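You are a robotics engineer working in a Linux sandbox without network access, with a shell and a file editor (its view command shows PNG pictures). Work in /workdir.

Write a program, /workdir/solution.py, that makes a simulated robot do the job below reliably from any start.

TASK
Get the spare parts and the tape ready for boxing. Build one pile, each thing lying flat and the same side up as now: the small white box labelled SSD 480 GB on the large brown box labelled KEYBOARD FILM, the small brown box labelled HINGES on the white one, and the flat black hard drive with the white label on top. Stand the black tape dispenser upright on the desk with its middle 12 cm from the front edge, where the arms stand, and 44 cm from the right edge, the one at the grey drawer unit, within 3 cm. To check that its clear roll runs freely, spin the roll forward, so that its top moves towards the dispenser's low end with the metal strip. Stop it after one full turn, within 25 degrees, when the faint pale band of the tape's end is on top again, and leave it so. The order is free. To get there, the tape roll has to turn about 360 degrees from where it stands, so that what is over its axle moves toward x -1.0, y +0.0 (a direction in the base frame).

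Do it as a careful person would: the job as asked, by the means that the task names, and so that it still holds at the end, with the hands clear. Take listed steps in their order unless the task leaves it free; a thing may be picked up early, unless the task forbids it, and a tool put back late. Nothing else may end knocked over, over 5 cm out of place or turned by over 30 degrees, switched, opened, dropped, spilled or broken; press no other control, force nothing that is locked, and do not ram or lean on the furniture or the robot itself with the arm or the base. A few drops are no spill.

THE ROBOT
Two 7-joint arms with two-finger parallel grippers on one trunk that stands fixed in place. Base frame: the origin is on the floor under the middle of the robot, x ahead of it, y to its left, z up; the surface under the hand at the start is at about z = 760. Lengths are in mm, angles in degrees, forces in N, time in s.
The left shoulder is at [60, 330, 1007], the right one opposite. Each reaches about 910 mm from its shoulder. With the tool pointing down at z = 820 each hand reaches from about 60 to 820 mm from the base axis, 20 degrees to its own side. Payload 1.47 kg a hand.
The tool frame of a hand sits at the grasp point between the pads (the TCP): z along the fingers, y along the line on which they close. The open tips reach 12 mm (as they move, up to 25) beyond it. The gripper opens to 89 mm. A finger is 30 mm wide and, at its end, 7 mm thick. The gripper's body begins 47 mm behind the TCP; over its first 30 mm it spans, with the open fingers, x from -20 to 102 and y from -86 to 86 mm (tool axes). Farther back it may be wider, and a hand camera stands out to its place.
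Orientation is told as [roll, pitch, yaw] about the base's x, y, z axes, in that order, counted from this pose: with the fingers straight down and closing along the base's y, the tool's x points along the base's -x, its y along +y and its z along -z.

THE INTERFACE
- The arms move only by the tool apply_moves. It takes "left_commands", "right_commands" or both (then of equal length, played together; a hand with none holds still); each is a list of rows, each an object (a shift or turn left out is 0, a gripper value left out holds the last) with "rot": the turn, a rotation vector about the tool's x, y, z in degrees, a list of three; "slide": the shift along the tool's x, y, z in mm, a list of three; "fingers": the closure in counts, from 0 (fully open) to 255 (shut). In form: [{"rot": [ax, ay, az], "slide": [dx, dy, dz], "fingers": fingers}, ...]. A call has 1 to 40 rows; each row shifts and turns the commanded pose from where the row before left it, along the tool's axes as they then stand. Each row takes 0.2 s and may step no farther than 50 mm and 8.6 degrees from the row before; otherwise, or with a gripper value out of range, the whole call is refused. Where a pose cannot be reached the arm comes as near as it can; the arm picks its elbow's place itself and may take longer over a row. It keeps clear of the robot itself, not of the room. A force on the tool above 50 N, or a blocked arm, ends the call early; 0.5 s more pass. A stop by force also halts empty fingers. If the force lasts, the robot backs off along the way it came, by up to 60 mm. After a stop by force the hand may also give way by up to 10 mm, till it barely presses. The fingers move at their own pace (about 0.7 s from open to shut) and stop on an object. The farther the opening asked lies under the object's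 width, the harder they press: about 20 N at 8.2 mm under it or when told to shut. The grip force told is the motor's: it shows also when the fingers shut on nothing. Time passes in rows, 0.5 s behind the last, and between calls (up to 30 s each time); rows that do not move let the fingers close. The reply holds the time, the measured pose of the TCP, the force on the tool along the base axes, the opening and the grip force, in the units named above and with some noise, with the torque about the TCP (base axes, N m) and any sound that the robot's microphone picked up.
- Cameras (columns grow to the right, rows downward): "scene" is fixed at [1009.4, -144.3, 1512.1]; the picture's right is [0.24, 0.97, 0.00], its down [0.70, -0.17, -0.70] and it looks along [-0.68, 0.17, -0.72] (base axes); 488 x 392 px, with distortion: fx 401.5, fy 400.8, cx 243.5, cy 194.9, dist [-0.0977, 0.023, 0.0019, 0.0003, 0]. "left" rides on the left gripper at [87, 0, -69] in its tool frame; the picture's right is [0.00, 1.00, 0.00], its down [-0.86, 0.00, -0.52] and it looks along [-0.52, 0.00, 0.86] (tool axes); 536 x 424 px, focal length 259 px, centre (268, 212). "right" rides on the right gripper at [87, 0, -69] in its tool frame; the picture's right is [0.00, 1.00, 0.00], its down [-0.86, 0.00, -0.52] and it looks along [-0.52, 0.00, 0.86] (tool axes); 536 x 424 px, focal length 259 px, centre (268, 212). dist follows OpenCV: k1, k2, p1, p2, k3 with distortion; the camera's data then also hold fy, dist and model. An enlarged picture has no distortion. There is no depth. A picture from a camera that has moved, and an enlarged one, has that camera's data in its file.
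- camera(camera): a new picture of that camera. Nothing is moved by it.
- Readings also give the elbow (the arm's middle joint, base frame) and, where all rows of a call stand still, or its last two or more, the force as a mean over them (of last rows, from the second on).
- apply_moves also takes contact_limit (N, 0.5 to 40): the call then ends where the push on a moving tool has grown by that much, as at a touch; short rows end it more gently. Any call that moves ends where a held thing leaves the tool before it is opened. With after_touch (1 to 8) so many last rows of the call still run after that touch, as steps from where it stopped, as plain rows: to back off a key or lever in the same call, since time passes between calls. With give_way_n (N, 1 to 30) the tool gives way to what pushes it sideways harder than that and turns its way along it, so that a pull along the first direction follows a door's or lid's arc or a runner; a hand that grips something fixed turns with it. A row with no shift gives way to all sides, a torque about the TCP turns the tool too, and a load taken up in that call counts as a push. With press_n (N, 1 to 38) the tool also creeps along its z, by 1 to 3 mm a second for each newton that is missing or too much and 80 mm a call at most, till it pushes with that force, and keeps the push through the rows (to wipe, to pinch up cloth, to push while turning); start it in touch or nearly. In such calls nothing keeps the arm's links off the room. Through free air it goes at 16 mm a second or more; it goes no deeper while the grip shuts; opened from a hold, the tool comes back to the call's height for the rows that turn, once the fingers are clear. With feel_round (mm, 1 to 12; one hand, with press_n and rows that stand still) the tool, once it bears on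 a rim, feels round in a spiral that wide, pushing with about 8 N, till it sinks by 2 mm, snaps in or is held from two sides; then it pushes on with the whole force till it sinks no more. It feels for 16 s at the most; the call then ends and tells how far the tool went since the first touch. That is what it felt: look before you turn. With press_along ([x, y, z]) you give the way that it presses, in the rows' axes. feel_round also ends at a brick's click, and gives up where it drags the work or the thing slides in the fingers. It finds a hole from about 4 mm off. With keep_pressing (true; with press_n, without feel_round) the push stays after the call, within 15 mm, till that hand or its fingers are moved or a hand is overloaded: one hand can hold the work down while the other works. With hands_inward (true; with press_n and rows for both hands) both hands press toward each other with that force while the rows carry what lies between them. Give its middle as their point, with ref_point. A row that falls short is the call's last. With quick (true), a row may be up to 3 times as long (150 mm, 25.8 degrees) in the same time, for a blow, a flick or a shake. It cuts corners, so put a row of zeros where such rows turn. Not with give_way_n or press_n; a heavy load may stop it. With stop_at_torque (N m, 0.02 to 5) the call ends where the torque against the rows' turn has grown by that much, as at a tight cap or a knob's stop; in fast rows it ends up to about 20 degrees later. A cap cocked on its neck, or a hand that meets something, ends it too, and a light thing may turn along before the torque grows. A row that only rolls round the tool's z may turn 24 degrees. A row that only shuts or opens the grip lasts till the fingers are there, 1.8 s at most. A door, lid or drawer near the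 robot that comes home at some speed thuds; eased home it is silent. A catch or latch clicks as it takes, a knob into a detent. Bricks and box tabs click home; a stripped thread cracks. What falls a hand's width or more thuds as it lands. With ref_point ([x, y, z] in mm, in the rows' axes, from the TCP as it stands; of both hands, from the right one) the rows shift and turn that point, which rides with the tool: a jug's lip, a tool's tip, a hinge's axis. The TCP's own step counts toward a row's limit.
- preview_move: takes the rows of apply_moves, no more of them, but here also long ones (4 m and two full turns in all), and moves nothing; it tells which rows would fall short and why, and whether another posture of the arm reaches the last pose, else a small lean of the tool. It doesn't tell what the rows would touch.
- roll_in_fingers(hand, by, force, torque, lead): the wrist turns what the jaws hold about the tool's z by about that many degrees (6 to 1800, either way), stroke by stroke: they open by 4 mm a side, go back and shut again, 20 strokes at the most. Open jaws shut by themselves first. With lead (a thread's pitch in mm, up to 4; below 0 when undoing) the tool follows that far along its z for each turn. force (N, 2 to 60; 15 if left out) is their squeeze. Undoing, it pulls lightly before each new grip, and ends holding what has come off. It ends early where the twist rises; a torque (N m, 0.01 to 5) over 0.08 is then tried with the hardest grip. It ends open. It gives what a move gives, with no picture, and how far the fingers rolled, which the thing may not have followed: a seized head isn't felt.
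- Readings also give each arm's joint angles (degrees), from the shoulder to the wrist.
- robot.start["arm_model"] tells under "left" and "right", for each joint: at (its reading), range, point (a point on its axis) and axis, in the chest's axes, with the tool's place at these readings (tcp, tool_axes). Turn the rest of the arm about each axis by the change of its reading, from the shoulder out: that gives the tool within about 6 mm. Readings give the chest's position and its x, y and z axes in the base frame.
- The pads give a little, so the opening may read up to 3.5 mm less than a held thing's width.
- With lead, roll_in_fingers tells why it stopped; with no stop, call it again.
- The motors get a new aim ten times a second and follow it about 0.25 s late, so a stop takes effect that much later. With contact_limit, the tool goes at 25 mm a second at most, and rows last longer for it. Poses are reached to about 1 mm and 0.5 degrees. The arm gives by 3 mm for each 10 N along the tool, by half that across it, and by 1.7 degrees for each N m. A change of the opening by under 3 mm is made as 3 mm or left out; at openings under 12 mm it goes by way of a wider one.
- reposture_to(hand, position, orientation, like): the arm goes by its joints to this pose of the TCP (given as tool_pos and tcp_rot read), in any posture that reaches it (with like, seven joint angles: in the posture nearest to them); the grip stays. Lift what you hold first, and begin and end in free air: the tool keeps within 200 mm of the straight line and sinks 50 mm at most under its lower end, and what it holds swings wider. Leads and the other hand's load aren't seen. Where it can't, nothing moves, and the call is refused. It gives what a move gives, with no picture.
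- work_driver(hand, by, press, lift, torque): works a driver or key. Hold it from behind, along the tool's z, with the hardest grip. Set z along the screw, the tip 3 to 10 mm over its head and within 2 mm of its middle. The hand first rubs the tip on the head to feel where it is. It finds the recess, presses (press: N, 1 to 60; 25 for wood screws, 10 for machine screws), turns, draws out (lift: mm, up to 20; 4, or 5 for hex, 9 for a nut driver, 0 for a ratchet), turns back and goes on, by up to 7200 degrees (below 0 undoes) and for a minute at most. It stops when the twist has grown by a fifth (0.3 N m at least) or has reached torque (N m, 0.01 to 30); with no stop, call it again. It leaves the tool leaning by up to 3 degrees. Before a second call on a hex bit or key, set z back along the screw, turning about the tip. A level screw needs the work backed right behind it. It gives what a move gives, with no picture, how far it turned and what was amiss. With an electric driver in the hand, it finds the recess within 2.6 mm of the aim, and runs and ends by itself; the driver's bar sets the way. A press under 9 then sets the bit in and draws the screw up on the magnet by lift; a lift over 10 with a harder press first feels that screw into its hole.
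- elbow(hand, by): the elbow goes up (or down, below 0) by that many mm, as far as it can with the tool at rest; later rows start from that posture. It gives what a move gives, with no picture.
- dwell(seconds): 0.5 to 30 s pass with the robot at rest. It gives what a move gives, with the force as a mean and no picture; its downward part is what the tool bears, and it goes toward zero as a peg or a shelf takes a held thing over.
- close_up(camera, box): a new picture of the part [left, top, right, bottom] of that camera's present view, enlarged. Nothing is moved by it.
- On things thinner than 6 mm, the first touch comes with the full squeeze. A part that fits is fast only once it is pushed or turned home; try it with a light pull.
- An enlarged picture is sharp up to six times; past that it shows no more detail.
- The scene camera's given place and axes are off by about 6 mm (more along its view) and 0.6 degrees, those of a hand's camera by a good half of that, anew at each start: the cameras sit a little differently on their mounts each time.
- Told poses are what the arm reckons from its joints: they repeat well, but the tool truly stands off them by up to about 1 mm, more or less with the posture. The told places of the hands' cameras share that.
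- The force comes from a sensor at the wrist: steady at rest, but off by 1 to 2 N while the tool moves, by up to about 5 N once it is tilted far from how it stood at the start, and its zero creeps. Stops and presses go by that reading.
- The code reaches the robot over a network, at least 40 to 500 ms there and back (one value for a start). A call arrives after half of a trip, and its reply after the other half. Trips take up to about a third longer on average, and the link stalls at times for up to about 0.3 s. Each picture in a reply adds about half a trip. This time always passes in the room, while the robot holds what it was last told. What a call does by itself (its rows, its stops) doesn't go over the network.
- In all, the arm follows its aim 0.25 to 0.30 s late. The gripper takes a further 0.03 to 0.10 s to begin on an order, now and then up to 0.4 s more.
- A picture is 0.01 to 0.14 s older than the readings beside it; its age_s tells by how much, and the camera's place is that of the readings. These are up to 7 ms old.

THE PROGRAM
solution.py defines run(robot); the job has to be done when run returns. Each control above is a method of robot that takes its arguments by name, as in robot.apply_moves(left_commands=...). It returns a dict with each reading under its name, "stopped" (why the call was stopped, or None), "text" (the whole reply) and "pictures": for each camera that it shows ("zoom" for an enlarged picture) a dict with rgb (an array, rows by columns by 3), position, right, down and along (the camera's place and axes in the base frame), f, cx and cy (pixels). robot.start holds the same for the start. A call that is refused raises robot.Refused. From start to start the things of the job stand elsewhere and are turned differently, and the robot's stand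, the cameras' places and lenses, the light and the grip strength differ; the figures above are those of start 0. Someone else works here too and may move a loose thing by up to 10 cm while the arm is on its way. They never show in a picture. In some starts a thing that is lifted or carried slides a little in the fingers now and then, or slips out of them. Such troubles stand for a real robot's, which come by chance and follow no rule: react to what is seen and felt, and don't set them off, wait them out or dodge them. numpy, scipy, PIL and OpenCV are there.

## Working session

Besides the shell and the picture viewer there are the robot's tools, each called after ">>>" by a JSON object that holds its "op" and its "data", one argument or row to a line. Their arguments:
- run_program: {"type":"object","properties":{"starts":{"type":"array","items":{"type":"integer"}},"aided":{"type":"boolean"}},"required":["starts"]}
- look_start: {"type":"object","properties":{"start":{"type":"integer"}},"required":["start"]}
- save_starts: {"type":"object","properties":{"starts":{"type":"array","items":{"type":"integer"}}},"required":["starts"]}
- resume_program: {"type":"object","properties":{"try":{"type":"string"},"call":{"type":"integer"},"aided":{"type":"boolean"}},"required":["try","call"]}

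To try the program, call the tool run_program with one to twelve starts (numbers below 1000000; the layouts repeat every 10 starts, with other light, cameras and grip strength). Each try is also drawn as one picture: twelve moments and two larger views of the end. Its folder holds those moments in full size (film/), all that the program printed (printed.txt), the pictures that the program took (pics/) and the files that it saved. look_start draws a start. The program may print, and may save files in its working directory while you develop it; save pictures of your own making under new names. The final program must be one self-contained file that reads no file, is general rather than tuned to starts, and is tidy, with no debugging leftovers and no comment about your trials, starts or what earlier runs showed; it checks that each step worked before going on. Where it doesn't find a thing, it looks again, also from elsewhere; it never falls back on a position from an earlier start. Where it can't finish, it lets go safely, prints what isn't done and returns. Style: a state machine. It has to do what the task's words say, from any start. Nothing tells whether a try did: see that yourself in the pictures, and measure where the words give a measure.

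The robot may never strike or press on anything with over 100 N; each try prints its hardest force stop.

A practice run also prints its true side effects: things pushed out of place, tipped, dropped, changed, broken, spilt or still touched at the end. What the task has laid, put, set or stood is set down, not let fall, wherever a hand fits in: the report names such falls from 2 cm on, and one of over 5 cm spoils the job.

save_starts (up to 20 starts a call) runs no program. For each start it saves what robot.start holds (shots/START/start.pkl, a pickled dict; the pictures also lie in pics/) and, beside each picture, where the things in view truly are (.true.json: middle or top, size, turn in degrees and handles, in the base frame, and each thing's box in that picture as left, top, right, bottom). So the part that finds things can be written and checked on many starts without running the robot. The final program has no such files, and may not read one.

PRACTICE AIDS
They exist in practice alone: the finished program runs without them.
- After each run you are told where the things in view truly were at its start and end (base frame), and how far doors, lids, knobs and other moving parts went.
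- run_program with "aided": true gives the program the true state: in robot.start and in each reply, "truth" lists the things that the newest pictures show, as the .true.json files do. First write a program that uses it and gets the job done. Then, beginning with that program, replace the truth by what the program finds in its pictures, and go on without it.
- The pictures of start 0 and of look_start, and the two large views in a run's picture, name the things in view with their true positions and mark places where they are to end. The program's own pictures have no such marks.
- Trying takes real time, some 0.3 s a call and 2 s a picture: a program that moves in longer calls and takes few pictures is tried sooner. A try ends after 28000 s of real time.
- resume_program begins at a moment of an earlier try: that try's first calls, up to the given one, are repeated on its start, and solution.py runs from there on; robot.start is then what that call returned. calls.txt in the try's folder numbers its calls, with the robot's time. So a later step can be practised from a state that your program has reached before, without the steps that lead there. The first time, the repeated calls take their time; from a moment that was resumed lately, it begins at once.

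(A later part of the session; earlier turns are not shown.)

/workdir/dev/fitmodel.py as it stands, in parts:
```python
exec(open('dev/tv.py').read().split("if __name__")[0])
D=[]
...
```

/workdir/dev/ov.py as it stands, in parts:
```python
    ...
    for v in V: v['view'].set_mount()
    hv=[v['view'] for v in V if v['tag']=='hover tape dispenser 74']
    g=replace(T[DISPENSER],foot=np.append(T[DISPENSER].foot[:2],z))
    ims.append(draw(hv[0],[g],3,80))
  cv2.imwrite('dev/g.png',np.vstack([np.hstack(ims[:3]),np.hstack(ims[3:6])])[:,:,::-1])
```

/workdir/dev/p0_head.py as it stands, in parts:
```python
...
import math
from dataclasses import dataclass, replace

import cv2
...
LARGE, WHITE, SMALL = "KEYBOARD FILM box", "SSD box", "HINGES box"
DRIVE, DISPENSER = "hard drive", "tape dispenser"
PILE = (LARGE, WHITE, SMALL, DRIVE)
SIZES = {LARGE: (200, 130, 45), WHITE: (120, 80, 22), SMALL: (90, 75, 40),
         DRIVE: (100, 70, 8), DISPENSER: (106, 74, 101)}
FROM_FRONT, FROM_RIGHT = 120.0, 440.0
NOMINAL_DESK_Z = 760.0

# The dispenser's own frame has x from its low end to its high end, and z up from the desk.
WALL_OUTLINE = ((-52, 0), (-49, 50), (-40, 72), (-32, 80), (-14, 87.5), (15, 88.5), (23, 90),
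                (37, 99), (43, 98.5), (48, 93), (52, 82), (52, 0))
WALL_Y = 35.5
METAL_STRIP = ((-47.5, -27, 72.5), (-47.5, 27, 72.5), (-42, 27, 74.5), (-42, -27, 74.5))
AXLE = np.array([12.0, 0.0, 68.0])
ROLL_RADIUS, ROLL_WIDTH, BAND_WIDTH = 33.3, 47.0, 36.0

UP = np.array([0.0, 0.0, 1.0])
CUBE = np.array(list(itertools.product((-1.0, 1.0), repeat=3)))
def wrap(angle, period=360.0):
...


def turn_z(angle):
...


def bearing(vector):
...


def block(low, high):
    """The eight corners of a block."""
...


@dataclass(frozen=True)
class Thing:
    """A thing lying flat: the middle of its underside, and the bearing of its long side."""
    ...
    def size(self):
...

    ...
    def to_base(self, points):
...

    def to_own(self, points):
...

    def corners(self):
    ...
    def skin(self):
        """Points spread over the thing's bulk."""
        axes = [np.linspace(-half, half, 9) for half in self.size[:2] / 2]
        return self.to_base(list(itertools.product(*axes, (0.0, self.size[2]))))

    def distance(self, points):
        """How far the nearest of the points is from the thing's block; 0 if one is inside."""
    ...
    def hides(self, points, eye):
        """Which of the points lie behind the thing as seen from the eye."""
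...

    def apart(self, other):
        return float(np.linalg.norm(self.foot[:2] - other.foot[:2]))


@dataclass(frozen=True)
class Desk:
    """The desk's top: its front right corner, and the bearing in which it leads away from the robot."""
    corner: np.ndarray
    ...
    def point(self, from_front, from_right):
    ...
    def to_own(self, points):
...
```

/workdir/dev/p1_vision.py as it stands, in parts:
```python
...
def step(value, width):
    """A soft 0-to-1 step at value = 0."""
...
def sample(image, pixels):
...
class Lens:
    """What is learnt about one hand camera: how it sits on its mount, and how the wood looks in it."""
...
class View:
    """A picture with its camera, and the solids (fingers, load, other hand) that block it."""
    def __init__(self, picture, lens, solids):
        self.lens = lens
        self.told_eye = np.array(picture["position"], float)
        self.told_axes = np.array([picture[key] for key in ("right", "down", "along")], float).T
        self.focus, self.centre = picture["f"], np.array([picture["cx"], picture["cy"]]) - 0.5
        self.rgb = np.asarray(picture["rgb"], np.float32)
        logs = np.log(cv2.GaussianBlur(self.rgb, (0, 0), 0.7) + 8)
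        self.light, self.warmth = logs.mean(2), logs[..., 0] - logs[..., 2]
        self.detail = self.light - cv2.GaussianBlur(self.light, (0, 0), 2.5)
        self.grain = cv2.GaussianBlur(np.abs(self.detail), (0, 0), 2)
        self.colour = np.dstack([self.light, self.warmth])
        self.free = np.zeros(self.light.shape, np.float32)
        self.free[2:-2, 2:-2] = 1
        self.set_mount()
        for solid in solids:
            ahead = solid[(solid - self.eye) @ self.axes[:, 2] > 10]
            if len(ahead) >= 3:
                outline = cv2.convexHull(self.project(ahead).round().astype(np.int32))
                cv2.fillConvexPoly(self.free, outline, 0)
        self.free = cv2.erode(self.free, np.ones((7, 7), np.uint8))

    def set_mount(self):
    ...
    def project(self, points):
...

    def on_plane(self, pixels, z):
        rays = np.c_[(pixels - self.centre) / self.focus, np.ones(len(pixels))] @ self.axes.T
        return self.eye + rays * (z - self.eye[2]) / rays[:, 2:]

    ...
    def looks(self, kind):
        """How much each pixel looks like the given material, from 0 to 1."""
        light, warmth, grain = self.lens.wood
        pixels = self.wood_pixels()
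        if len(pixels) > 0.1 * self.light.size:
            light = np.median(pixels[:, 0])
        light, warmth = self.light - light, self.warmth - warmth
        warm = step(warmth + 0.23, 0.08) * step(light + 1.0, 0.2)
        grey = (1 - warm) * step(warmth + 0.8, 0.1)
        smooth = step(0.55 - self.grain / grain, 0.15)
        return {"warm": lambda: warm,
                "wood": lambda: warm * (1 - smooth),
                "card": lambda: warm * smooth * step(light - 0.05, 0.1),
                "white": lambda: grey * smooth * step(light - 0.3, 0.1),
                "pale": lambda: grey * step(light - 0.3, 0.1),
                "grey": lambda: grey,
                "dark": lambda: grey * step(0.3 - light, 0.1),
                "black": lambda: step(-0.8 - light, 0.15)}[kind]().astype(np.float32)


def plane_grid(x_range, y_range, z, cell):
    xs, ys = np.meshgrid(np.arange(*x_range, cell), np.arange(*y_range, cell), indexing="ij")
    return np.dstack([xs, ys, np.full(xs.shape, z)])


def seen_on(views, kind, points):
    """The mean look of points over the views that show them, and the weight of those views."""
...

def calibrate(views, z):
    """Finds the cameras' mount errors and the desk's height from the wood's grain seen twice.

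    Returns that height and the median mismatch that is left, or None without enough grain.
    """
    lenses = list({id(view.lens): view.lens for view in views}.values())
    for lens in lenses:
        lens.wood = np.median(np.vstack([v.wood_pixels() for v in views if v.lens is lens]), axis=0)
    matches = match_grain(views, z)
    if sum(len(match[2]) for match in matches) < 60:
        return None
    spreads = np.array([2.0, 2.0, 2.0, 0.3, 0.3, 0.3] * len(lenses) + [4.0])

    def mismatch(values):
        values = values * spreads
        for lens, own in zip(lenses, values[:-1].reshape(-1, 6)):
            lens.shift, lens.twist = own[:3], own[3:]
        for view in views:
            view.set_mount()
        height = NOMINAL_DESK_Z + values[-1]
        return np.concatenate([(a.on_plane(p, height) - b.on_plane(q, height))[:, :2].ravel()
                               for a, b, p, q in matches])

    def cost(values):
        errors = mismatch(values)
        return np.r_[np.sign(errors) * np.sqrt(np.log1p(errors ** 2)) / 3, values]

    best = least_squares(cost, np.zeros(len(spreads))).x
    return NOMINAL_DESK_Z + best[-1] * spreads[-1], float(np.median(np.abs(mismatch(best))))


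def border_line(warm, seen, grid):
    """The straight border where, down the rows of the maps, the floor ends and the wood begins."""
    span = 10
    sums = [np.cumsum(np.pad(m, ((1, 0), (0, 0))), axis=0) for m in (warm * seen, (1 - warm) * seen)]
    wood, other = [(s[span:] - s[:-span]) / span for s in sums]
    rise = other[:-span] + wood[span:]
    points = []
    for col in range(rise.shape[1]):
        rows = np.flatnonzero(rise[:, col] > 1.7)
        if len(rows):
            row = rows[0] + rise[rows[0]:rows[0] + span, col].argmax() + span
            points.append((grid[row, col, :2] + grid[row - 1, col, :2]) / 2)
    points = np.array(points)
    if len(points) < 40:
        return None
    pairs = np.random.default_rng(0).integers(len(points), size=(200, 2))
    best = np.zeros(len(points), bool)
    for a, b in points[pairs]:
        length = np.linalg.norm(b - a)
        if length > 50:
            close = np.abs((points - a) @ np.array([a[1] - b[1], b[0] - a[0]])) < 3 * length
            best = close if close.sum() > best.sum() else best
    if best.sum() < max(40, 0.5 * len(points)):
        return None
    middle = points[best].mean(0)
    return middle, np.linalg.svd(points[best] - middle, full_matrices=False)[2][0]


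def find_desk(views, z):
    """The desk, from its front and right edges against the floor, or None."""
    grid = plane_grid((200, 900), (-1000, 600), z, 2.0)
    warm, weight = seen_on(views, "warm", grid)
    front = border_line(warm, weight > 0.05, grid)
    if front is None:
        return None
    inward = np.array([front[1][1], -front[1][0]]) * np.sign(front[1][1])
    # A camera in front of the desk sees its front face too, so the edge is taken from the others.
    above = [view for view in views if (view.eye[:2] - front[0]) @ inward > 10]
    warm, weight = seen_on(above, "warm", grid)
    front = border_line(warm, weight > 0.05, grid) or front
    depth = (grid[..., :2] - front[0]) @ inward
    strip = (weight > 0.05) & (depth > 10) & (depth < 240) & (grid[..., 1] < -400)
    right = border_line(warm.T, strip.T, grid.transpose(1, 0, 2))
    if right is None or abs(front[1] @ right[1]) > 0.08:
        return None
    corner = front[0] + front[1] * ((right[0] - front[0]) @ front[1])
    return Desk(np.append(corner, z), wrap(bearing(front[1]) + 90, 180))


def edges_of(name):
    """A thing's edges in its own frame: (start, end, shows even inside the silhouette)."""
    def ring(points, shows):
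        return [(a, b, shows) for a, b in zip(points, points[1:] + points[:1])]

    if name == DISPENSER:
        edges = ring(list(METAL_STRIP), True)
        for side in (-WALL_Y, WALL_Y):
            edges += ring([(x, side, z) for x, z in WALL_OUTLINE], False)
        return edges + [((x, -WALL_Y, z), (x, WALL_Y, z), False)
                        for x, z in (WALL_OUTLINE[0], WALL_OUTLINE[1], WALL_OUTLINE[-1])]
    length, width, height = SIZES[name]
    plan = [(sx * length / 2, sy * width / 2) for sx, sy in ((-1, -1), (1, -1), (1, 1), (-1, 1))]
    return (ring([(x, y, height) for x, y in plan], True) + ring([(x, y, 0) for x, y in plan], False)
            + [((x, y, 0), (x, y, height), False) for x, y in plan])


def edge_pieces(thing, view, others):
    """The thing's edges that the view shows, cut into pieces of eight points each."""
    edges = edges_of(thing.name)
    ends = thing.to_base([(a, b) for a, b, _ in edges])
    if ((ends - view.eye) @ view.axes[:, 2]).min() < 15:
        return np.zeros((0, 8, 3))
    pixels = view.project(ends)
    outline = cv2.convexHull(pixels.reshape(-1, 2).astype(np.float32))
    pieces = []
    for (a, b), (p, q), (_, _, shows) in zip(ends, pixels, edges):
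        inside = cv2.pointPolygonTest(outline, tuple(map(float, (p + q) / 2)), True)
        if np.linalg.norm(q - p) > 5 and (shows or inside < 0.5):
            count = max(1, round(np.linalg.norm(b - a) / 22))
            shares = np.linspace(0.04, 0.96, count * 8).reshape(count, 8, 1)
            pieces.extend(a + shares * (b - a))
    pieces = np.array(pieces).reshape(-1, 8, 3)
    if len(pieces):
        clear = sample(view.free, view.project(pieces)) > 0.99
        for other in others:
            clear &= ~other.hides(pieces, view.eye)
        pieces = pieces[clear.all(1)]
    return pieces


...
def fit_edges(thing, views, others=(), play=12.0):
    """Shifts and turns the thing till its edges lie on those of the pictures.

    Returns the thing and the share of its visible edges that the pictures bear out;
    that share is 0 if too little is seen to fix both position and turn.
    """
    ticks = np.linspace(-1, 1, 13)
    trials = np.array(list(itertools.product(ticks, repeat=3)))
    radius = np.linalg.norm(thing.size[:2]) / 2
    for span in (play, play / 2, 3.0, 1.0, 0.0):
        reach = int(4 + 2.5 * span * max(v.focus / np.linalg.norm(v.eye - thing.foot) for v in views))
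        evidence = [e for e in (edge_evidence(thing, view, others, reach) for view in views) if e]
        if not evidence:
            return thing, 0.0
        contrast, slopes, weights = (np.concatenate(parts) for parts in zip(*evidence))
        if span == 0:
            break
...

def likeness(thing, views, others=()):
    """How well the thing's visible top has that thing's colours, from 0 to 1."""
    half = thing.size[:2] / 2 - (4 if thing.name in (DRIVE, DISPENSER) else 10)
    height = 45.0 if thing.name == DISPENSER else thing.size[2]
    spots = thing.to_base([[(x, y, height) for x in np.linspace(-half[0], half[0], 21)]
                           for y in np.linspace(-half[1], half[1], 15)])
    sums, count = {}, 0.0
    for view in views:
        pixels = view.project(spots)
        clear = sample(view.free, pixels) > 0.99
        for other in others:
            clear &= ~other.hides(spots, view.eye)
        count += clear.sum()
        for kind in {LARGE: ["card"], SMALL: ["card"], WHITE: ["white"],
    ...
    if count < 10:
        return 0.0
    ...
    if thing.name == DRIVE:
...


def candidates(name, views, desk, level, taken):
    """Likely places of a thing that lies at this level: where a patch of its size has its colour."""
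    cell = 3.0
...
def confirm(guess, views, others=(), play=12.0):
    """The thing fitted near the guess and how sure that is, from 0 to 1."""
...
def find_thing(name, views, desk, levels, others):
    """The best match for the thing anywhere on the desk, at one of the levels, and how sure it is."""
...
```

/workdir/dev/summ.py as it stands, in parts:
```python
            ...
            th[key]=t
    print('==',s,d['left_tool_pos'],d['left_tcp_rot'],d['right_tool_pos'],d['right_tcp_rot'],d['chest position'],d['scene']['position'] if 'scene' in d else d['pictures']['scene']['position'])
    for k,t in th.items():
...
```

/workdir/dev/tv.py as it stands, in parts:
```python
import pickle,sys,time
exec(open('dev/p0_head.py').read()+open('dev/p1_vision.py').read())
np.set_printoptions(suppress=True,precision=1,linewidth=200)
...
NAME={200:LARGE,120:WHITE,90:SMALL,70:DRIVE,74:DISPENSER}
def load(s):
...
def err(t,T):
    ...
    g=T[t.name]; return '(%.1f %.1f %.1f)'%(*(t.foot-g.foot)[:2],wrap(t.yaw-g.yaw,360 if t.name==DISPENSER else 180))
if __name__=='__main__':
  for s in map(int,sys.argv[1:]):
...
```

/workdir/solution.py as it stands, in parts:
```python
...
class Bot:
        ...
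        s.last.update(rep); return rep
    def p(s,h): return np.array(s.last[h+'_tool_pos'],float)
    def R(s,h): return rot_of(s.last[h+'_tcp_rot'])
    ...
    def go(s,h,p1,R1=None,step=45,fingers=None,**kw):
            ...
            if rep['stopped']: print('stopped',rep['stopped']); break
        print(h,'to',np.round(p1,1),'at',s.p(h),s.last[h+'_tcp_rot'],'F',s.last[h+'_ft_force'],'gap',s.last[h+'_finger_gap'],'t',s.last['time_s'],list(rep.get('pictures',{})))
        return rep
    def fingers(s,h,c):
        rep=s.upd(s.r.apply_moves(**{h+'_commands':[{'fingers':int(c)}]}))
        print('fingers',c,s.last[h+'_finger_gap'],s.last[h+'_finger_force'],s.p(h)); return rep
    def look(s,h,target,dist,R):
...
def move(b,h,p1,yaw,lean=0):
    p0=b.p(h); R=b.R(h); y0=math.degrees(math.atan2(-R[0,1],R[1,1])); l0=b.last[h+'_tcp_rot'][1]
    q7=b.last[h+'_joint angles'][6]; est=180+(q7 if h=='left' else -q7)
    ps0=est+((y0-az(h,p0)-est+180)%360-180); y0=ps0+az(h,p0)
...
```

```bash
cd /workdir; python3 - <<'E'
import re
p=open('dev/p0_head.py').read()
p=p.replace("""WALL_OUTLINE = ((-52, 0), (-49, 50), (-40, 72), (-32, 80), (-14, 87.5), (15, 88.5), (23, 90),
                (37, 99), (43, 98.5), (48, 93), (52, 82), (52, 0))
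WALL_Y = 35.5
METAL_STRIP = ((-47.5, -27, 72.5), (-47.5, 27, 72.5), (-42, 27, 74.5), (-42, -27, 74.5))
""","""WALL_OUTLINE = ((-52, 0), (-49, 50), (-39, 72), (-14, 86), (20, 87.5), (39, 98), (48, 92), (51.5, 80), (51.5, 0))
WALL_Y = 36.5
METAL_STRIP = ((-47.5, -27.3, 74), (-47.5, 27.3, 74), (-40.3, 27.3, 75), (-40.3, -27.3, 75))
""").replace("33.3, 47.0, 36.0","33.3, 48.4, 36.0")
open('dev/p0_head.py','w').write(p)
p=open('dev/p1_vision.py').read()
a=p.index("def edges_of"); b=p.index("def edge_pieces")
p=p[:a]+'''def edges_of(name):
    """A thing's edges in its own frame: (start, end, how far inside the silhouette it still shows)."""
    def ring(points, depth):
        return [(a, b, depth) for a, b in zip(points, points[1:] + points[:1])]

    if name == DISPENSER:
        edges = ring(list(METAL_STRIP), math.inf)
        for side in (-1, 1):
            edges += [(a, b, 5.0 if min(a[2], b[2]) > 60 else 0.4)
                      for a, b, _ in ring([(x, side * WALL_Y, z) for x, z in WALL_OUTLINE], 0)]
            rim = [roll_point(angle, side * ROLL_WIDTH / 2) for angle in (-36, 0, 36)]
            edges += ring(rim, math.inf)[:2]
        return edges + [((x, -WALL_Y, z), (x, WALL_Y, z), 0.4) for x, z in (WALL_OUTLINE[0], (51, 24))]
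    length, width, height = SIZES[name]
    plan = [(sx * length / 2, sy * width / 2) for sx, sy in ((-1, -1), (1, -1), (1, 1), (-1, 1))]
    return (ring([(x, y, height) for x, y in plan], math.inf) + ring([(x, y, 0) for x, y in plan], 0.4)
            + [((x, y, 0), (x, y, height), 0.4) for x, y in plan])


def roll_point(angle, across):
    """A point on the tape roll in the dispenser's frame, turned forward from the top by the angle."""
    angle = math.radians(angle)
    return AXLE + [-ROLL_RADIUS * math.sin(angle), across, ROLL_RADIUS * math.cos(angle)]


'''+p[b:]
p=p.replace("""    for (a, b), (p, q), (_, _, shows) in zip(ends, pixels, edges):
        inside = cv2.pointPolygonTest(outline, tuple(map(float, (p + q) / 2)), True)
        if np.linalg.norm(q - p) > 5 and (shows or inside < 0.5):""","""    for (a, b), (p, q), (_, _, depth) in zip(ends, pixels, edges):
        inside = cv2.pointPolygonTest(outline, tuple(map(float, (p + q) / 2)), True)
        if np.linalg.norm(q - p) > 5 and inside * np.linalg.norm(a - view.eye) / view.focus < depth:""")
a=p.index("def border_line"); b=p.index("    points = np.array(points)\n    if len(points) < 40")
p=p[:a]+'''def border_line(warm, seen, grid):
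    """The straight border where, down the rows of the maps, the floor ends and a stretch of wood begins."""
    def mean_from(share, rows):
        sums = np.cumsum(np.pad(share * seen, ((1, rows - 1), (0, 0))), axis=0)
        return (sums[rows:] - sums[:-rows]) / rows

    span = 8
    rise = mean_from(1 - warm, span)[:-span] + mean_from(warm, span)[span:]
    rise[mean_from(warm, 60)[span:] < 0.8] = 0
    points = []
    for col in range(rise.shape[1]):
        rows = np.flatnonzero(rise[:, col] > 1.7)
        if len(rows):
            row = rows[0] + rise[rows[0]:rows[0] + span, col].argmax() + span
            points.append((grid[row, col, :2] + grid[row - 1, col, :2]) / 2)
'''+p[b:]
p=p.replace("(depth < 240) & (grid[..., 1] < -400)","(depth < 240) & (grid[..., 1] < -350)")
# cache looks
p=p.replace('''        """How much each pixel looks like the given material, from 0 to 1."""
        light, warmth, grain = self.lens.wood''','''        """How much each pixel looks like the given material, from 0 to 1."""
        if self.materials is None:
            self.materials = self.sort_pixels()
        return self.materials[kind]

    def sort_pixels(self):
        light, warmth, grain = self.lens.wood''')
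a=p.index('        return {"warm": lambda'); b=p.index("def plane_grid")
p=p[:a]+'''        materials = {"warm": warm, "wood": warm * (1 - smooth), "grey": grey,
                     "card": warm * smooth * step(light - 0.05, 0.1),
                     "white": grey * smooth * step(light - 0.3, 0.1),
                     "pale": grey * step(light - 0.3, 0.1),
                     "dark": grey * step(0.3 - light, 0.1),
                     "black": step(-0.8 - light, 0.15)}
        return {kind: share.astype(np.float32) for kind, share in materials.items()}


'''+p[b:]
p=p.replace("        self.free = np.zeros(self.light.shape, np.float32)\n","        self.materials = None\n        self.free = np.zeros(self.light.shape, np.float32)\n")
open('dev/p1_vision.py','w').write(p)
E
cat > dev/tv2.py <<'E'
exec(open('dev/tv.py').read().split("if __name__")[0])
rng=np.random.default_rng(0)
for s in range(20,30):
    V,L,T=load(s); sv=[v['view'] for v in V if v['tag'] in('start','survey')]
    z,res=calibrate(sv,760.)
    for v in V: v['view'].set_mount()
    desk=find_desk(sv,z)
    for n in SIZES: T[n]=replace(T[n],foot=np.append(T[n].foot[:2],z))
    o=f'{s} desk {(desk.corner-T["corner"])[:2]}'
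    oth=[T[n] for n in PILE]
    t,q=find_thing(DISPENSER,sv,desk,[z],oth); o+=f' sv {err(t,T)} {q:.2f} flip {confirm(replace(t,yaw=t.yaw+180),sv,oth)[1]:.2f}'
    for n in (DISPENSER,DRIVE,WHITE,SMALL):
        hv=[v['view'] for v in V if v['tag'].startswith('hover') and NAME[int(v['tag'].split()[-1])]==n]
        E=[];Q=[];oth=[T[m] for m in SIZES if m!=n]
        for k in range(8):
            g=replace(T[n],foot=T[n].foot+[*rng.uniform(-9,9,2),0],yaw=T[n].yaw+rng.uniform(-7,7))
            t,q=confirm(g,hv,oth); E.append([*(t.foot-T[n].foot)[:2],wrap(t.yaw-T[n].yaw)]);Q.append(q)
        t,q=find_thing(n,hv,desk,[z],oth)
        o+=f'\n     {n[:4]} max {np.abs(E).max(0)} q {min(Q):.2f} glob {err(t,T)} {q:.2f}'
        if n==DISPENSER: o+=f' flip {confirm(replace(T[n],yaw=T[n].yaw+180),hv,oth)[1]:.2f}'
    print(o.replace('\n     ',' | '))
E
python3 dev/tv2.py
```

```text
20 desk [-4.4 -0.5] sv (0.6 -1.5 0.0) 0.96 flip 0.66 | tape max [1.  1.3 0.2] q 0.98 glob (0.6 -1.0 0.0) 0.98 flip 0.62 | hard max [0.6 2.2 1.9] q 0.86 glob (0.3 -2.0 1.7) 0.86 | SSD  max [0.9 0.5 0.7] q 1.00 glob (0.6 0.5 -0.4) 1.00 | HING max [1.  0.3 0.5] q 0.98 glob (0.6 -0.0 -0.6) 0.98
21 desk [-5.5  1.2] sv (-0.0 -0.3 -0.4) 0.96 flip 0.73 | tape max [0.3 0.4 0.6] q 0.95 glob (-0.0 -0.3 0.0) 0.95 flip 0.48 | hard max [0.5 0.3 0.7] q 0.90 glob (0.5 0.2 0.5) 0.90 | SSD  max [0.6 0.4 0.6] q 0.91 glob (0.5 0.2 -0.6) 0.91 | HING max [0.2 0.2 0.7] q 0.95 glob (-0.0 0.2 -0.4) 0.97
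22 desk [-3.7  3. ] sv (-0.2 0.5 -0.4) 0.80 flip 0.67 | tape max [0.6 1.1 0.3] q 1.00 glob (0.3 1.0 0.0) 1.00 flip 0.60 | hard max [1.2 0.3 1.1] q 0.95 glob (-1.0 0.3 0.5) 1.00 | SSD  max [0.2 1.2 0.3] q 0.82 glob (-0.2 -1.0 0.2) 0.82 | HING max [0.9 0.9 0.8] q 1.00 glob (-0.7 -0.9 0.7) 1.00
23 desk [-4.9  1.2] sv (-0.4 -0.8 0.0) 0.93 flip 0.69 | tape max [0.4 0.2 0.2] q 0.93 glob (-0.4 0.2 0.0) 0.93 flip 0.67 | hard max [2.1 0.4 1.1] q 0.94 glob (-2.0 0.3 1.0) 1.00 | SSD  max [0.6 1.9 0.2] q 1.00 glob (-0.4 -1.8 -0.2) 1.00 | HING max [1.1 1.2 0.4] q 1.00 glob (-0.9 -1.3 -0.5) 1.00
24 desk [-2.1  2. ] sv (0.9 0.5 -0.4) 0.94 flip 0.84 | tape max [1.1 1.3 0.4] q 1.00 glob (0.9 1.1 0.1) 1.00 flip 0.58 | hard max [0.7 0.9 0.3] q 0.95 glob (248.9 -284.5 13.4) 1.00 | SSD  max [0.7 0.3 0.6] q 0.87 glob (-0.6 0.5 0.2) 0.87 | HING max [0.9 0.5 0.2] q 0.97 glob (-0.6 0.5 -0.0) 1.00
25 desk [-3.   0.6] sv (1.5 0.8 0.3) 0.99 flip 0.89 | tape max [1.  0.5 0.2] q 0.95 glob (0.7 0.5 0.0) 0.95 flip 0.73 | hard max [1.6 1.  1.6] q 0.85 glob (1.5 1.1 1.6) 0.85 | SSD  max [1.4 1.  0.3] q 1.00 glob (-1.0 -0.9 0.2) 1.00 | HING max [0.5 1.4 0.2] q 0.98 glob (-0.3 -1.2 -0.1) 0.98
26 desk [-4.8  1.2] sv (0.0 -1.4 -0.1) 0.86 flip 0.61 | tape max [0.3 1.  0.3] q 0.98 glob (0.2 -0.8 0.0) 1.00 flip 0.66 | hard max [0.7 1.6 0.7] q 0.85 glob (-0.5 -1.6 0.8) 0.90 | SSD  max [1.3 0.2 0.3] q 0.96 glob (1.2 -0.3 0.2) 0.96 | HING max [0.4 0.8 0.7] q 0.95 glob (0.2 0.7 -0.5) 0.95
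27 desk [-5.9  3.3] sv (-1.4 -0.2 0.0) 0.95 flip 0.76 | tape max [1.6 0.2 0.7] q 1.00 glob (-1.4 -0.2 0.0) 1.00 flip 0.61 | hard max [2.4 0.8 0.8] q 0.94 glob (-2.4 0.8 0.4) 0.94 | SSD  max [1.2 0.9 0.4] q 0.82 glob (-0.9 -0.7 -0.4) 0.82 | HING max [1.3 0.5 0.3] q 0.93 glob (-1.4 -0.2 0.0) 0.95
28 desk [-4.9  0.2] sv (0.1 -0.8 0.0) 0.93 flip 0.75 | tape max [0.3 1.  0.4] q 1.00 glob (-0.4 -0.8 0.0) 1.00 flip 0.66 | hard max [1.  0.8 0.3] q 1.00 glob (0.6 0.7 0.1) 1.00 | SSD  max [0.3 1.1 0.4] q 1.00 glob (0.1 -0.8 0.2) 1.00 | HING max [0.2 2.  0.3] q 1.00 glob (0.1 -1.8 -0.5) 1.00
29 desk [-3.8  3.8] sv (-0.6 0.6 0.3) 0.91 flip 0.75 | tape max [1.2 1.  0.3] q 0.93 glob (-0.8 0.8 0.0) 0.97 flip 0.68 | hard max [0.1 0.7 0.7] q 0.90 glob (-0.1 0.6 0.3) 0.90 | SSD  max [1.1 1.3 0.3] q 0.86 glob (-0.8 -1.2 -0.2) 0.86 | HING max [0.8 1.4 0.7] q 1.00 glob (-0.8 -1.2 -0.5) 1.00
```

```bash
cd /workdir; cat > dev/ov2.py <<'E'
exec(open('dev/tv.py').read().split("if __name__")[0])
A=[];B=[]
for s in range(20,30):
    V,L,T=load(s); sv=[v['view'] for v in V if v['tag'] in('start','survey')]
    z,res=calibrate(sv,760.)
    for v in V: v['view'].set_mount()
    for n in SIZES: T[n]=replace(T[n],foot=np.append(T[n].foot[:2],z))
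    hv=[v['view'] for v in V if v['tag']=='hover hard drive 70']
    t,q=confirm(T[DRIVE],hv)
    g=plane_grid((-60,60),(-45,45),8,0.5).transpose(1,0,2)
    A.append(sample(hv[0].rgb,hv[0].project(t.to_base(g))))
    hv=[v['view'] for v in V if v['tag']=='hover tape dispenser 74']
    t,q=confirm(T[DISPENSER],hv)
    g=np.array([[roll_point(a,y) for a in np.arange(-120,120,1.)] for y in np.arange(-27,27,.6)])
    B.append(sample(hv[0].rgb,hv[0].project(t.to_base(g))))
cv2.imwrite('dev/g.png',np.vstack([np.hstack(A[:5]),np.hstack(A[5:]),np.hstack(B[:5]),np.hstack(B[5:])])[:,:,::-1])
E
python3 dev/ov2.py
```

```text
[ WARN:0@10.493] global loadsave.cpp:1063 imwrite_ Unsupported depth image for selected encoder is fallbacked to CV_8U.
```

View /workdir/dev/g.png

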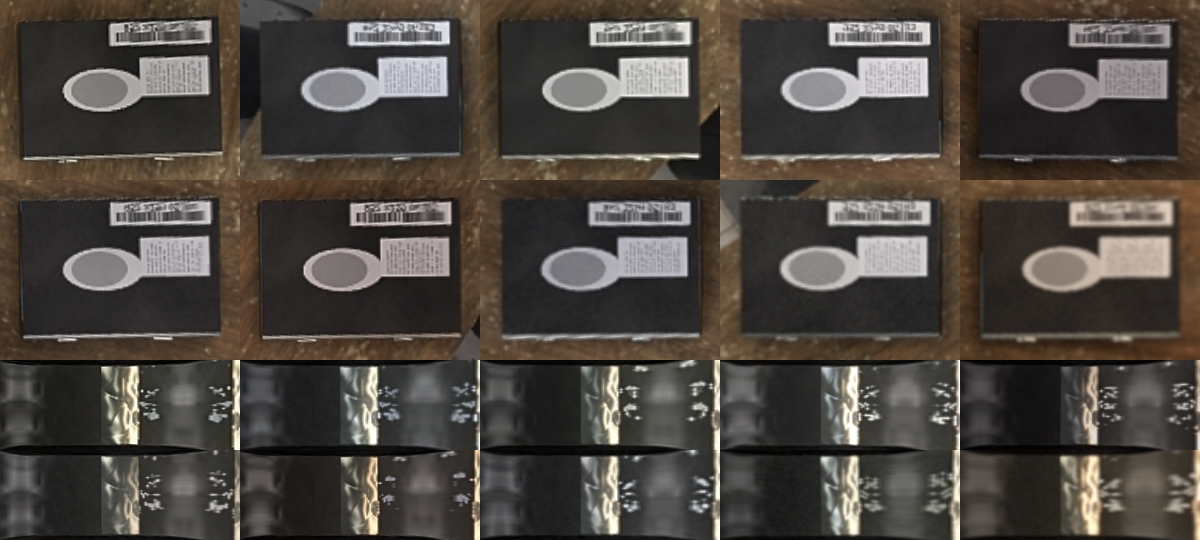

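```bash
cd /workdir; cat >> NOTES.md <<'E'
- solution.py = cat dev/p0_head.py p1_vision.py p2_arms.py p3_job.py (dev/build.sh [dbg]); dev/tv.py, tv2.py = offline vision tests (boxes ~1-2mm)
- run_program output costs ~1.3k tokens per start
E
python3 - <<'E'
p=open('dev/p0_head.py').read()
p=p.replace("33.3, 48.4, 36.0","33.3, 48.4, 38")
p=p.replace("""# The dispenser's own frame""","""# Patches on the drive's top (x from, x to, y from, y to): its label, and the black around it.
LABEL_PATCHES = ((-22, 6, -5, 5), (14, 40, -12, -2), (0, 42, -31, -25))
BLACK_PATCHES = ((-45, -34, -29, 29), (-30, 44, 16, 29), (-30, -12, -29, -16))

# The dispenser's own frame""")
p=p.replace("from dataclasses import dataclass, replace\n","from collections import Counter\nfrom dataclasses import dataclass, replace\nfrom enum import Enum, auto\n")
p=p.replace('''    def apart(self, other):
        return float(np.linalg.norm(self.foot[:2] - other.foot[:2]))
''','''    def apart(self, other):
        return float(np.linalg.norm(self.foot[:2] - other.foot[:2]))

    def rests_on(self, other):
        over = (np.abs(other.to_own(self.foot)[:2]) < other.size[:2] / 2 + 5).all()
        return bool(over) and abs(self.foot[2] - other.top) < 3
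''')
p=p.replace('''@dataclass(frozen=True)
class Thing:''','''def lattice(*spans):
    """Points on a regular lattice; each span is (from, to, count)."""
    return np.array(list(itertools.product(*(np.linspace(*span) for span in spans))))


@dataclass(frozen=True)
class Thing:''')
p=p.replace('''        axes = [np.linspace(-half, half, 9) for half in self.size[:2] / 2]
        return self.to_base(list(itertools.product(*axes, (0.0, self.size[2]))))
''','''        return self.to_base(lattice((-0.5, 0.5, 11), (-0.5, 0.5, 9), (0, 1, 2)) * self.size)
''')
open('dev/p0_head.py','w').write(p)

p=open('dev/p1_vision.py').read()
a=p.index("def likeness"); b=p.index("def candidates")
p=p[:a]+'''def mean_look(kind, points, views, others):
    """The mean look of those points that the views show, or None if they show too few."""
    values = []
    for view in views:
        values.extend(sample(view.looks(kind), view.project(points))[view.shows(points, others)])
    return float(np.mean(values)) if len(values) >= 6 else None


def top_points(thing, inset):
    x, y = thing.size[:2] / 2 - inset
    height = AXLE[2] if thing.name == DISPENSER else thing.size[2]
    return thing.to_base(lattice((-x, x, 23), (-y, y, 15), (height, height, 1)))


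def shown_share(thing, views, others):
    """The share of the thing's top that at least one view shows."""
    return float(np.any([view.shows(top_points(thing, 0), others) for view in views], axis=0).mean())


def likeness(thing, views, others):
    """How well the thing's visible top has that thing's colours and marks, from 0 to 1."""
    def look(kind, points, unseen=0.0):
        value = mean_look(kind, points, views, others)
        return unseen if value is None else value

    def patches(which, sign):
        return thing.to_base(np.vstack([lattice((x0, x1, 7), (y0, y1, 4), (thing.size[2], thing.size[2], 1))
                                        for x0, x1, y0, y1 in which]) * [sign, sign, 1])

    if thing.name == DRIVE:
        label = max(look("light", patches(LABEL_PATCHES, sign), -9) - look("light", patches(BLACK_PATCHES, sign), 9)
                    for sign in (-1, 1))
        return float(step(look("grey", top_points(thing, 4)) - 0.6, 0.2) * step(label - 0.4, 0.15))
    if thing.name == DISPENSER:
        (x0, y0, z0), _, (x1, y1, z1), _ = METAL_STRIP
        strip = lattice((x0 + 2, x1 - 2, 2), (y0 + 5, y1 - 5, 8), ((z0 + z1) / 2, (z0 + z1) / 2, 1))
        shine = look("light", thing.to_base(strip), 9) - look("light", thing.to_base(strip + [11, 0, 0]), 0)
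        return float(step(look("grey", top_points(thing, 4)) - 0.6, 0.2) * step(shine - 0.4, 0.3))
    if thing.name == WHITE:
        return float(step(look("pale", top_points(thing, 4)) - 0.5, 0.25))
    return float(step(look("card", top_points(thing, 10)) - 0.4, 0.25))


'''+p[b:]
p=p.replace('''                     "dark": grey * step(0.3 - light, 0.1),
                     "black": step(-0.8 - light, 0.15)}''','''                     "dark": grey * step(0.3 - light, 0.1), "light": light}''')
p=p.replace('''    def on_plane(self''','''    def shows(self, points, things=()):
        """Which of the points are in the picture and hidden neither by the robot nor by the things."""
        clear = sample(self.free, self.project(points)) > 0.99
        for thing in things:
            clear &= ~thing.hides(points, self.eye)
        return clear

    def on_plane(self''')
p=p.replace('''    if len(pieces):
        clear = sample(view.free, view.project(pieces)) > 0.99
        for other in others:
            clear &= ~other.hides(pieces, view.eye)
        pieces = pieces[clear.all(1)]
    return pieces
''','''    return pieces[view.shows(pieces, others).all(1)] if len(pieces) else pieces
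''')
p=p.replace('''    ticks = np.linspace(-1, 1, 13)
    trials = np.array(list(itertools.product(ticks, repeat=3)))
''','''    trials = lattice(*[(-1, 1, 13)] * 3)
''')
p=p.replace('''def calibrate(views, z):
    """Finds the cameras' mount errors and the desk's height from the wood's grain seen twice.
''','''def calibrate(views, z, z_doubt):
    """Finds the cameras' mount errors and the desk's height from the wood's grain seen twice.
''').replace('''    Returns that height and the median mismatch that is left, or None without enough grain.
''','''    Returns that height, or None if there is too little grain or the views do not agree.
''').replace("+ [4.0])","+ [z_doubt])").replace("np.array([2.0, 2.0, 2.0, 0.3","np.array([2.5, 2.5, 2.5, 0.3").replace("height = NOMINAL_DESK_Z + values[-1]","height = z + values[-1]").replace('''    return NOMINAL_DESK_Z + best[-1] * spreads[-1], float(np.median(np.abs(mismatch(best))))
''','''    return z + best[-1] * z_doubt if np.median(np.abs(mismatch(best))) < 1.5 else None
''')
a=p.index("def candidates")
p=p[:a]+'''def candidates(name, views, desk, level, allowed):
    """Likely places of a thing that lies at this level: where a patch of its size has its colour."""
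    cell = 3.0
    length, width, height = SIZES[name]
    kind, inset = {LARGE: ("card", 6), SMALL: ("card", 6), WHITE: ("white", 6),
                   DRIVE: ("grey", 0), DISPENSER: ("dark", 0)}[name]
    grid = plane_grid((desk.corner[0] - 120, desk.corner[0] + 560), (desk.corner[1] - 60, 800),
                      level + min(height, 60), cell)
    own = desk.to_own(grid)
    possible = allowed(grid) & (own[..., 0] > 0) & (own[..., 0] < 440) & (own[..., 1] > 0)
    if not possible.any():
        return []
    rows, cols = np.nonzero(possible)
    window = np.s_[max(rows.min() - 50, 0):rows.max() + 50, max(cols.min() - 50, 0):cols.max() + 50]
    grid, possible = grid[window], possible[window]
    look, weight = seen_on(views, kind, grid)
    known = (weight > 0.02).astype(np.float32)
    ticks = np.arange(-48, 49) * cell
    best, best_yaw = np.full(look.shape, -1.0), np.zeros(look.shape)
    for yaw in range(-90, 90, 6):
        spots = np.dstack(np.meshgrid(ticks, ticks, indexing="ij")) @ turn_z(yaw)[:2, :2]
        beyond = np.maximum(np.abs(spots[..., 0]) - length / 2, np.abs(spots[..., 1]) - width / 2) + inset
        means = []
        for patch in (beyond < 0, (beyond > 2) & (beyond < 20)):
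            patch = patch.astype(np.float32) / patch.sum()
            means.append(cv2.filter2D(look * known, -1, patch) / np.maximum(cv2.filter2D(known, -1, patch), 0.6))
        score = np.where(possible, means[0] - means[1], -1)
        best_yaw[score > best] = yaw
        best = np.maximum(best, score)
    found = []
    while len(found) < 4 and best.max() > 0.2:
        row, col = np.unravel_index(best.argmax(), best.shape)
        found.append(Thing(name, np.append(grid[row, col, :2], level), best_yaw[row, col]))
        best[np.linalg.norm(grid - grid[row, col], axis=-1) < 30] = -1
    return found


def confirm(guess, views, others, play=12.0):
    """The thing fitted near the guess, and how sure that is, from 0 to 1."""
    thing, borne = fit_edges(guess, views, others, play)
    return thing, borne * likeness(thing, views, others)


def find_thing(name, views, desk, others, near=None, radius=math.inf):
    """The best match for the thing, on the desk or on another box, and how sure it is."""
    results = [(None, 0.0)]
    bases = [other for other in others if other.name in PILE[:PILE.index(name)]] if name in PILE else []
    for base in [None] + bases:
        level = base.top if base else desk.z

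        def allowed(grid):
            fits = np.linalg.norm(grid[..., :2] - (0 if near is None else near[:2]), axis=-1) < radius
            for other in others:
                inside = (np.abs(other.to_own(grid)[..., :2]) < other.size[:2] / 2).all(-1)
                if other is base:
                    fits &= inside
                elif other.foot[2] < level + 3 < other.top:
                    fits &= ~inside
            return fits

        for guess in candidates(name, views, desk, level, allowed):
            for turn in (0, 90, 180, 270) if name == DISPENSER else (0,):
                thing, sure = confirm(replace(guess, yaw=wrap(guess.yaw + turn)), views, others, 18.0)
                results.append((thing, sure * float(step(shown_share(thing, views, ()) - 0.4, 0.2))))
    return max(results, key=lambda result: result[1])


def band_angle(dispenser, view):
    """How far forward of the top the pale band is, or None if the view does not show it."""
    angles = np.arange(-150, 151)
    across = np.linspace(-0.4, 0.4, 25) * ROLL_WIDTH
    points = dispenser.to_base([[roll_point(angle, y) for y in across] for angle in angles])
    middles = points[:, len(across) // 2]
    rays = view.eye - middles
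    facing = ((middles - dispenser.to_base(AXLE)) * rays).sum(1) / ROLL_RADIUS / np.linalg.norm(rays, axis=1)
    usable = (facing > 0.3) & view.shows(points).all(1)
    light = sample(view.light, view.project(points))
    jumps = np.roll(light, -2, axis=0) - np.roll(light, 2, axis=0)
    # The band's ends are sharp and run right across the roll, which glints do not.
    rise, fall = (np.where(usable, np.percentile(sign * jumps, 25, axis=1), 0) for sign in (1, -1))
    rise, fall = (np.max([np.roll(edge, k) for k in (-1, 0, 1)], axis=0) * 0.8 + edge * 0.2 for edge in (rise, fall))
    rise, fall = rise[:-BAND_WIDTH], fall[BAND_WIDTH:]
    scores = np.sqrt(np.maximum(rise, 0) * np.maximum(fall, 0)) * (np.minimum(rise, fall) > 0.06)
    return float(angles[scores.argmax()] + BAND_WIDTH / 2) if scores.max() > 0.12 else None

'''
open('dev/p1_vision.py','w').write(p)
E
cat > dev/p2_arms.py <<'E'

# ---------------------------------------------------------------- the arms

FULL_GAP, GAP_PER_COUNT = 88.8, 0.35
FINGER_WIDTH = 30.0
FINGERS_DOWN = np.diag([-1.0, 1.0, -1.0])
# Shoulder to wrist with the elbow still well bent; and the wrist's place behind and beside the TCP.
ARM_SPAN, WRIST_BACK, WRIST_ASIDE = 632.0, 247.0, 76.0
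WRIST_MARGIN = 28.0


class Trouble(Exception):
    """A step did not go as it should."""


def tip_depth(gap):
    """How far the finger tips reach beyond the TCP at this opening."""
    return float(np.interp(gap, (0, 26, 47, 61, 68, 75, 82, 88.8), (24.1, 24.5, 22.8, 20.5, 18.7, 16.9, 14.4, 12)))


def gripper_points(gap):
    """Points on those sides of the gripper that could meet something, in the tool frame."""
    tip = tip_depth(gap)
    profile = ((0, 0), (8, 0), (13, 12), (15, 22), (18, 32), (24, 40), (32, 47))
    fingers = [(x, side * (gap / 2 + out), tip - up) for x in np.linspace(-0.5, 0.5, 6) * FINGER_WIDTH
               for side in (-1, 1) for out, up in profile]
    return np.vstack([fingers, lattice((-21, 21, 5), (-87, 87, 19), (-47, -47, 1)),
                      lattice((30, 103, 8), (-25, 25, 6), (-47, -47, 1)),
                      lattice((-60, 50, 8), (-88, 88, 12), (-77, -77, 1))])


def finger_blocks(gap):
    """Blocks round the fingers and their links, in the tool frame."""
    blocks = [block((-30, -90, -60), (30, 90, -45))]
    for side in (-1, 1):
        blocks.append(block((-16, side * (gap / 2 - 1), -45), (16, side * (gap / 2 + 16), tip_depth(gap) + 3)))
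        blocks.append(block((-16, side * gap / 2, -50), (18, side * 90, -22)))
    return blocks


@dataclass(frozen=True)
class Pose:
    """A pose of the TCP. The camera looks towards the bearing yaw; lean lifts the camera's side."""
    pos: np.ndarray
    yaw: float
    lean: float = 0.0

    @property
    def axes(self):
        return Rotation.from_euler("yz", [self.lean, self.yaw], degrees=True).as_matrix() @ FINGERS_DOWN

    def to_base(self, points):
        return points @ self.axes.T + self.pos

    def raised(self, by):
        return replace(self, pos=self.pos + by * UP)

    def at_height(self, z):
        return self.raised(z - self.pos[2])

    def towards(self, other, share):
        return Pose(self.pos + share * (other.pos - self.pos), self.yaw + share * (other.yaw - self.yaw),
                    self.lean + share * (other.lean - self.lean))


class Hand:
    """One arm with its gripper and camera. It keeps track of the pose that it was last told."""

    def __init__(self, robot, name, readings):
        self.robot, self.name, self.readings = robot, name, readings
        self.side = 1 if name == "left" else -1
        self.shoulder = np.add(readings["chest position"], robot.start["arm_model"][name]["point"][1])
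        self.lens = Lens()
        self.told_pos, self.told_axes = self.pos, self.axes

    def read(self, what):
        return self.readings[f"{self.name}_{what}"]

    @property
    def pos(self):
        return np.array(self.read("tool_pos"), float)

    @property
    def axes(self):
        return Rotation.from_euler("xyz", self.read("tcp_rot"), degrees=True).as_matrix() @ FINGERS_DOWN

    @property
    def gap(self):
        return self.read("finger_gap")

    @property
    def pose(self):
        """The told pose, its yaw wound as far as the wrist is."""
        _, lean, yaw = Rotation.from_matrix(self.told_axes @ FINGERS_DOWN).as_euler("xyz", degrees=True)
        wound = bearing(self.pos - self.shoulder) + 180 + self.side * self.read("joint angles")[6]
        return Pose(self.told_pos, wound + wrap(yaw - wound), lean)

    def wrist_turn(self, pose):
        """The wrist's turn at the pose, from 0 at one end of its range to 360 at the other."""
        return (pose.yaw - bearing(pose.pos - self.shoulder)) % 360

    def wound(self, pose):
        return replace(pose, yaw=bearing(pose.pos - self.shoulder) + self.wrist_turn(pose))

    def stretch(self, pose):
        along = pose.axes[:, 2]
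        arm = pose.pos - WRIST_BACK * along - self.shoulder
        return math.hypot(np.linalg.norm(np.cross(arm, along)) - WRIST_ASIDE, arm @ along)

    def reaches(self, pose):
        return self.stretch(pose) < ARM_SPAN and abs(self.wrist_turn(pose) - 180) < 180 - WRIST_MARGIN

    def within_reach(self, pose):
        """The pose, drawn back towards the shoulder as far as is needed to reach it."""
        inward = turn_z(bearing(self.shoulder - pose.pos))[:, 0]
        for back in range(0, 400, 5):
            nearer = replace(pose, pos=pose.pos + back * inward)
            if self.stretch(nearer) < ARM_SPAN:
                return nearer
        raise Trouble(f"the {self.name} hand cannot reach that high")

    def send(self, rows, **options):
        """Plays the rows; returns why they were stopped, or None."""
        for first in range(0, len(rows), 40):
            reply = self.robot.apply_moves(**{f"{self.name}_commands": rows[first:first + 40]}, **options)
            self.readings.update(reply)
            if reply["stopped"]:
                return reply["stopped"]
        return None

    def follow(self, way, speed, **options):
        """Moves from the told pose through the poses of the way; returns why it was stopped, or None."""
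        way = [self.pose] + list(way)
        efforts = [max(np.linalg.norm(b.pos - a.pos) / (0.2 * speed), math.hypot(b.yaw - a.yaw, b.lean - a.lean) / 8)
                   for a, b in zip(way, way[1:])]
        marks = np.cumsum([0] + efforts) + 1e-6 * np.arange(len(way))
        ramp = [] if options or marks[-1] < 2 else [0.3, 0.65]
        paces = np.array(ramp + [1.0] * math.ceil(marks[-1] - 2 * sum(ramp)) + ramp[::-1])
        rows, pos, axes = [], self.told_pos, self.told_axes
        for place in np.interp(np.cumsum(paces) / paces.sum() * marks[-1], marks, np.arange(len(way))):
            index = min(int(place), len(way) - 2)
            pose = way[index].towards(way[index + 1], place - index)
            rows.append({"rot": Rotation.from_matrix(axes.T @ pose.axes).as_rotvec(degrees=True).tolist(),
                         "slide": (axes.T @ (pose.pos - pos)).tolist()})
            pos, axes = pose.pos, pose.axes
        stopped = self.send(rows, **options)
        # The readings scatter round the told pose, so they only correct it in part unless they are far off.
        twist = Rotation.from_matrix(axes.T @ self.axes).as_rotvec(degrees=True)
        trust = 1.0 if stopped or np.linalg.norm(self.pos - pos) > 2.5 or np.linalg.norm(twist) > 1.5 else 0.4
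        self.told_pos = pos + trust * (self.pos - pos)
        self.told_axes = axes @ Rotation.from_rotvec(trust * twist, degrees=True).as_matrix()
        return stopped

    def is_at(self, pose, within):
        twist = Rotation.from_matrix(pose.axes.T @ self.axes).magnitude()
        return np.linalg.norm(self.pos - pose.pos) < within and math.degrees(twist) < within

    def go(self, *way, speed=220.0, within=4.0):
        """Moves through free air and makes sure that it got there."""
        way = [self.wound(pose) for pose in way]
        for _ in range(3):
            stopped = self.follow(way, speed)
            if stopped:
                raise Trouble(f"the {self.name} hand was stopped: {stopped}")
            if self.is_at(way[-1], within):
                return
            way = way[-1:]
        if not self.is_at(way[-1], 4.0):
            raise Trouble(f"the {self.name} hand fell short of its aim")

    def shift(self, by, speed, **options):
        pose = self.pose
        return self.follow([replace(pose, pos=pose.pos + by)], speed, **options)

    def lower(self, z, speed, force):
        """Goes straight down to z, or till it meets something with that force; tells whether it was stopped."""
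        drop = self.told_pos[2] - z
        return drop > 0.2 and self.shift(-drop * UP, speed, contact_limit=force) is not None

    def rise(self, z):
        if self.pos[2] < z - 5:
            stopped = self.follow([self.within_reach(self.pose.at_height(z))], 150.0)
            if stopped:
                raise Trouble(f"the {self.name} hand was stopped: {stopped}")

    def set_gap(self, gap):
        counts = 255 if gap <= 0 else max(0, round((FULL_GAP - gap) / GAP_PER_COUNT))
        self.send([{"fingers": counts}])

    def blocks(self, whole):
        """Blocks round the fingers, or round the whole hand and wrist, in the base frame."""
        blocks = finger_blocks(self.gap)
        if whole:
            blocks += [block((-70, -70, -330), (70, 70, -45)), block((20, -30, -110), (105, 30, -45))]
        return [points @ self.axes.T + self.pos for points in blocks]

E
cat > dev/p3_job.py <<'E'

# ---------------------------------------------------------------- planning

# For each thing: the opening to come with, the height of the finger tips over its underside,
# how far from its middle it may be gripped, and how far the hand may lean.
GRIPS = {WHITE: (FULL_GAP, 3.0, 30, 24), SMALL: (FULL_GAP, 10.0, 20, 24),
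         DRIVE: (82.0, 0.6, 20, 16), DISPENSER: (FULL_GAP, 55.0, 10, 16)}
CARRY_CLEARANCE = 25.0


@dataclass(frozen=True)
class Grip:
    """How a hand takes a thing across its short side: from which end, how far along, and leaning how much."""
    hand: Hand
    flip: int
    along: float
    lean: float

    def pose(self, thing):
        lean = math.radians(self.lean)
        height = GRIPS[thing.name][1] + tip_depth(thing.size[1]) * math.cos(lean) + FINGER_WIDTH / 2 * math.sin(lean)
        return self.hand.wound(Pose(thing.to_base([self.along, 0, height]), thing.yaw + self.flip, self.lean))

    def held(self, thing, pose):
        """Where the thing is when the hand holds it at this pose."""
        turned = replace(thing, yaw=pose.yaw - self.flip)
        return replace(turned, foot=turned.foot + pose.pos - self.pose(turned).pos)

    def room(self, thing, others):
        """The gap between the open gripper at the thing and the other things; negative if it is out of reach."""
        pose = self.pose(thing)
        if not self.hand.reaches(pose.raised(45)):
            return -1.0
        points = pose.to_base(gripper_points(GRIPS[thing.name][0]))
        return min([other.distance(points) for other in others] + [99.0])


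@dataclass(frozen=True)
class Move:
    """A thing, where it is to go, the grip for that, and the name of the box it goes on, if any."""
    thing: Thing
    target: Thing
    grip: Grip
    base: str


def carry_way(move, others):
    """Poses from over the thing to over its target, as low as clears the things on the way."""
    grip, thing = move.grip, move.thing
    start, end = grip.pose(thing), grip.pose(move.target)
    count = 2 + int(np.linalg.norm(end.pos - start.pos) / 12 + abs(end.yaw - start.yaw) / 10)
    way = [start.towards(end, share) for share in np.linspace(0, 1, count)]
    heights = []
    for pose in way:
        pose = pose.at_height(min(start.pos[2], end.pos[2]) + CARRY_CLEARANCE)
        points = np.vstack([pose.to_base(gripper_points(thing.size[1])), grip.held(thing, pose).skin()])
        lift = 0.0
        for other in others:
            over = (np.abs(other.to_own(points)[:, :2]) < other.size[:2] / 2 + CARRY_CLEARANCE).all(1)
            if over.any():
                lift = max(lift, other.top + CARRY_CLEARANCE - points[over, 2].min())
        heights.append(pose.pos[2] + lift)
    steps = np.abs(np.subtract.outer(np.arange(count), np.arange(count)))
    heights = (np.array(heights) - 14.0 * np.maximum(steps - 1, 0)).max(1)
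    return [pose.at_height(z) for pose, z in zip(way, heights)]


def can_do(move, others):
    """Whether the hand fits at both ends of the move and reaches all the way."""
    return (min(move.grip.room(move.thing, others), move.grip.room(move.target, others)) > 3
            and all(move.grip.hand.reaches(pose) for pose in carry_way(move, others)))


def plan_move(thing, targets, base, others, hands, failures):
    """The best way to bring the thing to one of the targets, given as (thing there, cost); or None."""
    if any(other.foot[2] > thing.top - 3 and thing.distance(other.skin()) < 3 for other in others):
        return None
    beside = [other for other in others if other.top > targets[0][0].foot[2] + 3]
    targets = [(target, cost) for target, cost in targets if all(o.distance(target.skin()) > 6 for o in beside)]
    _, _, slack, most_lean = GRIPS[thing.name]
    options = []
    for grip in itertools.starmap(Grip, itertools.product(
            hands, (0, 180), np.linspace(-slack, slack, 5), range(0, most_lean + 1, 8))):
        room = grip.room(thing, others)
        if room <= 3:
            continue
        hand, start = grip.hand, grip.pose(thing)
        for target, cost in targets:
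            end = grip.pose(target)
            if hand.reaches(end.raised(45)):
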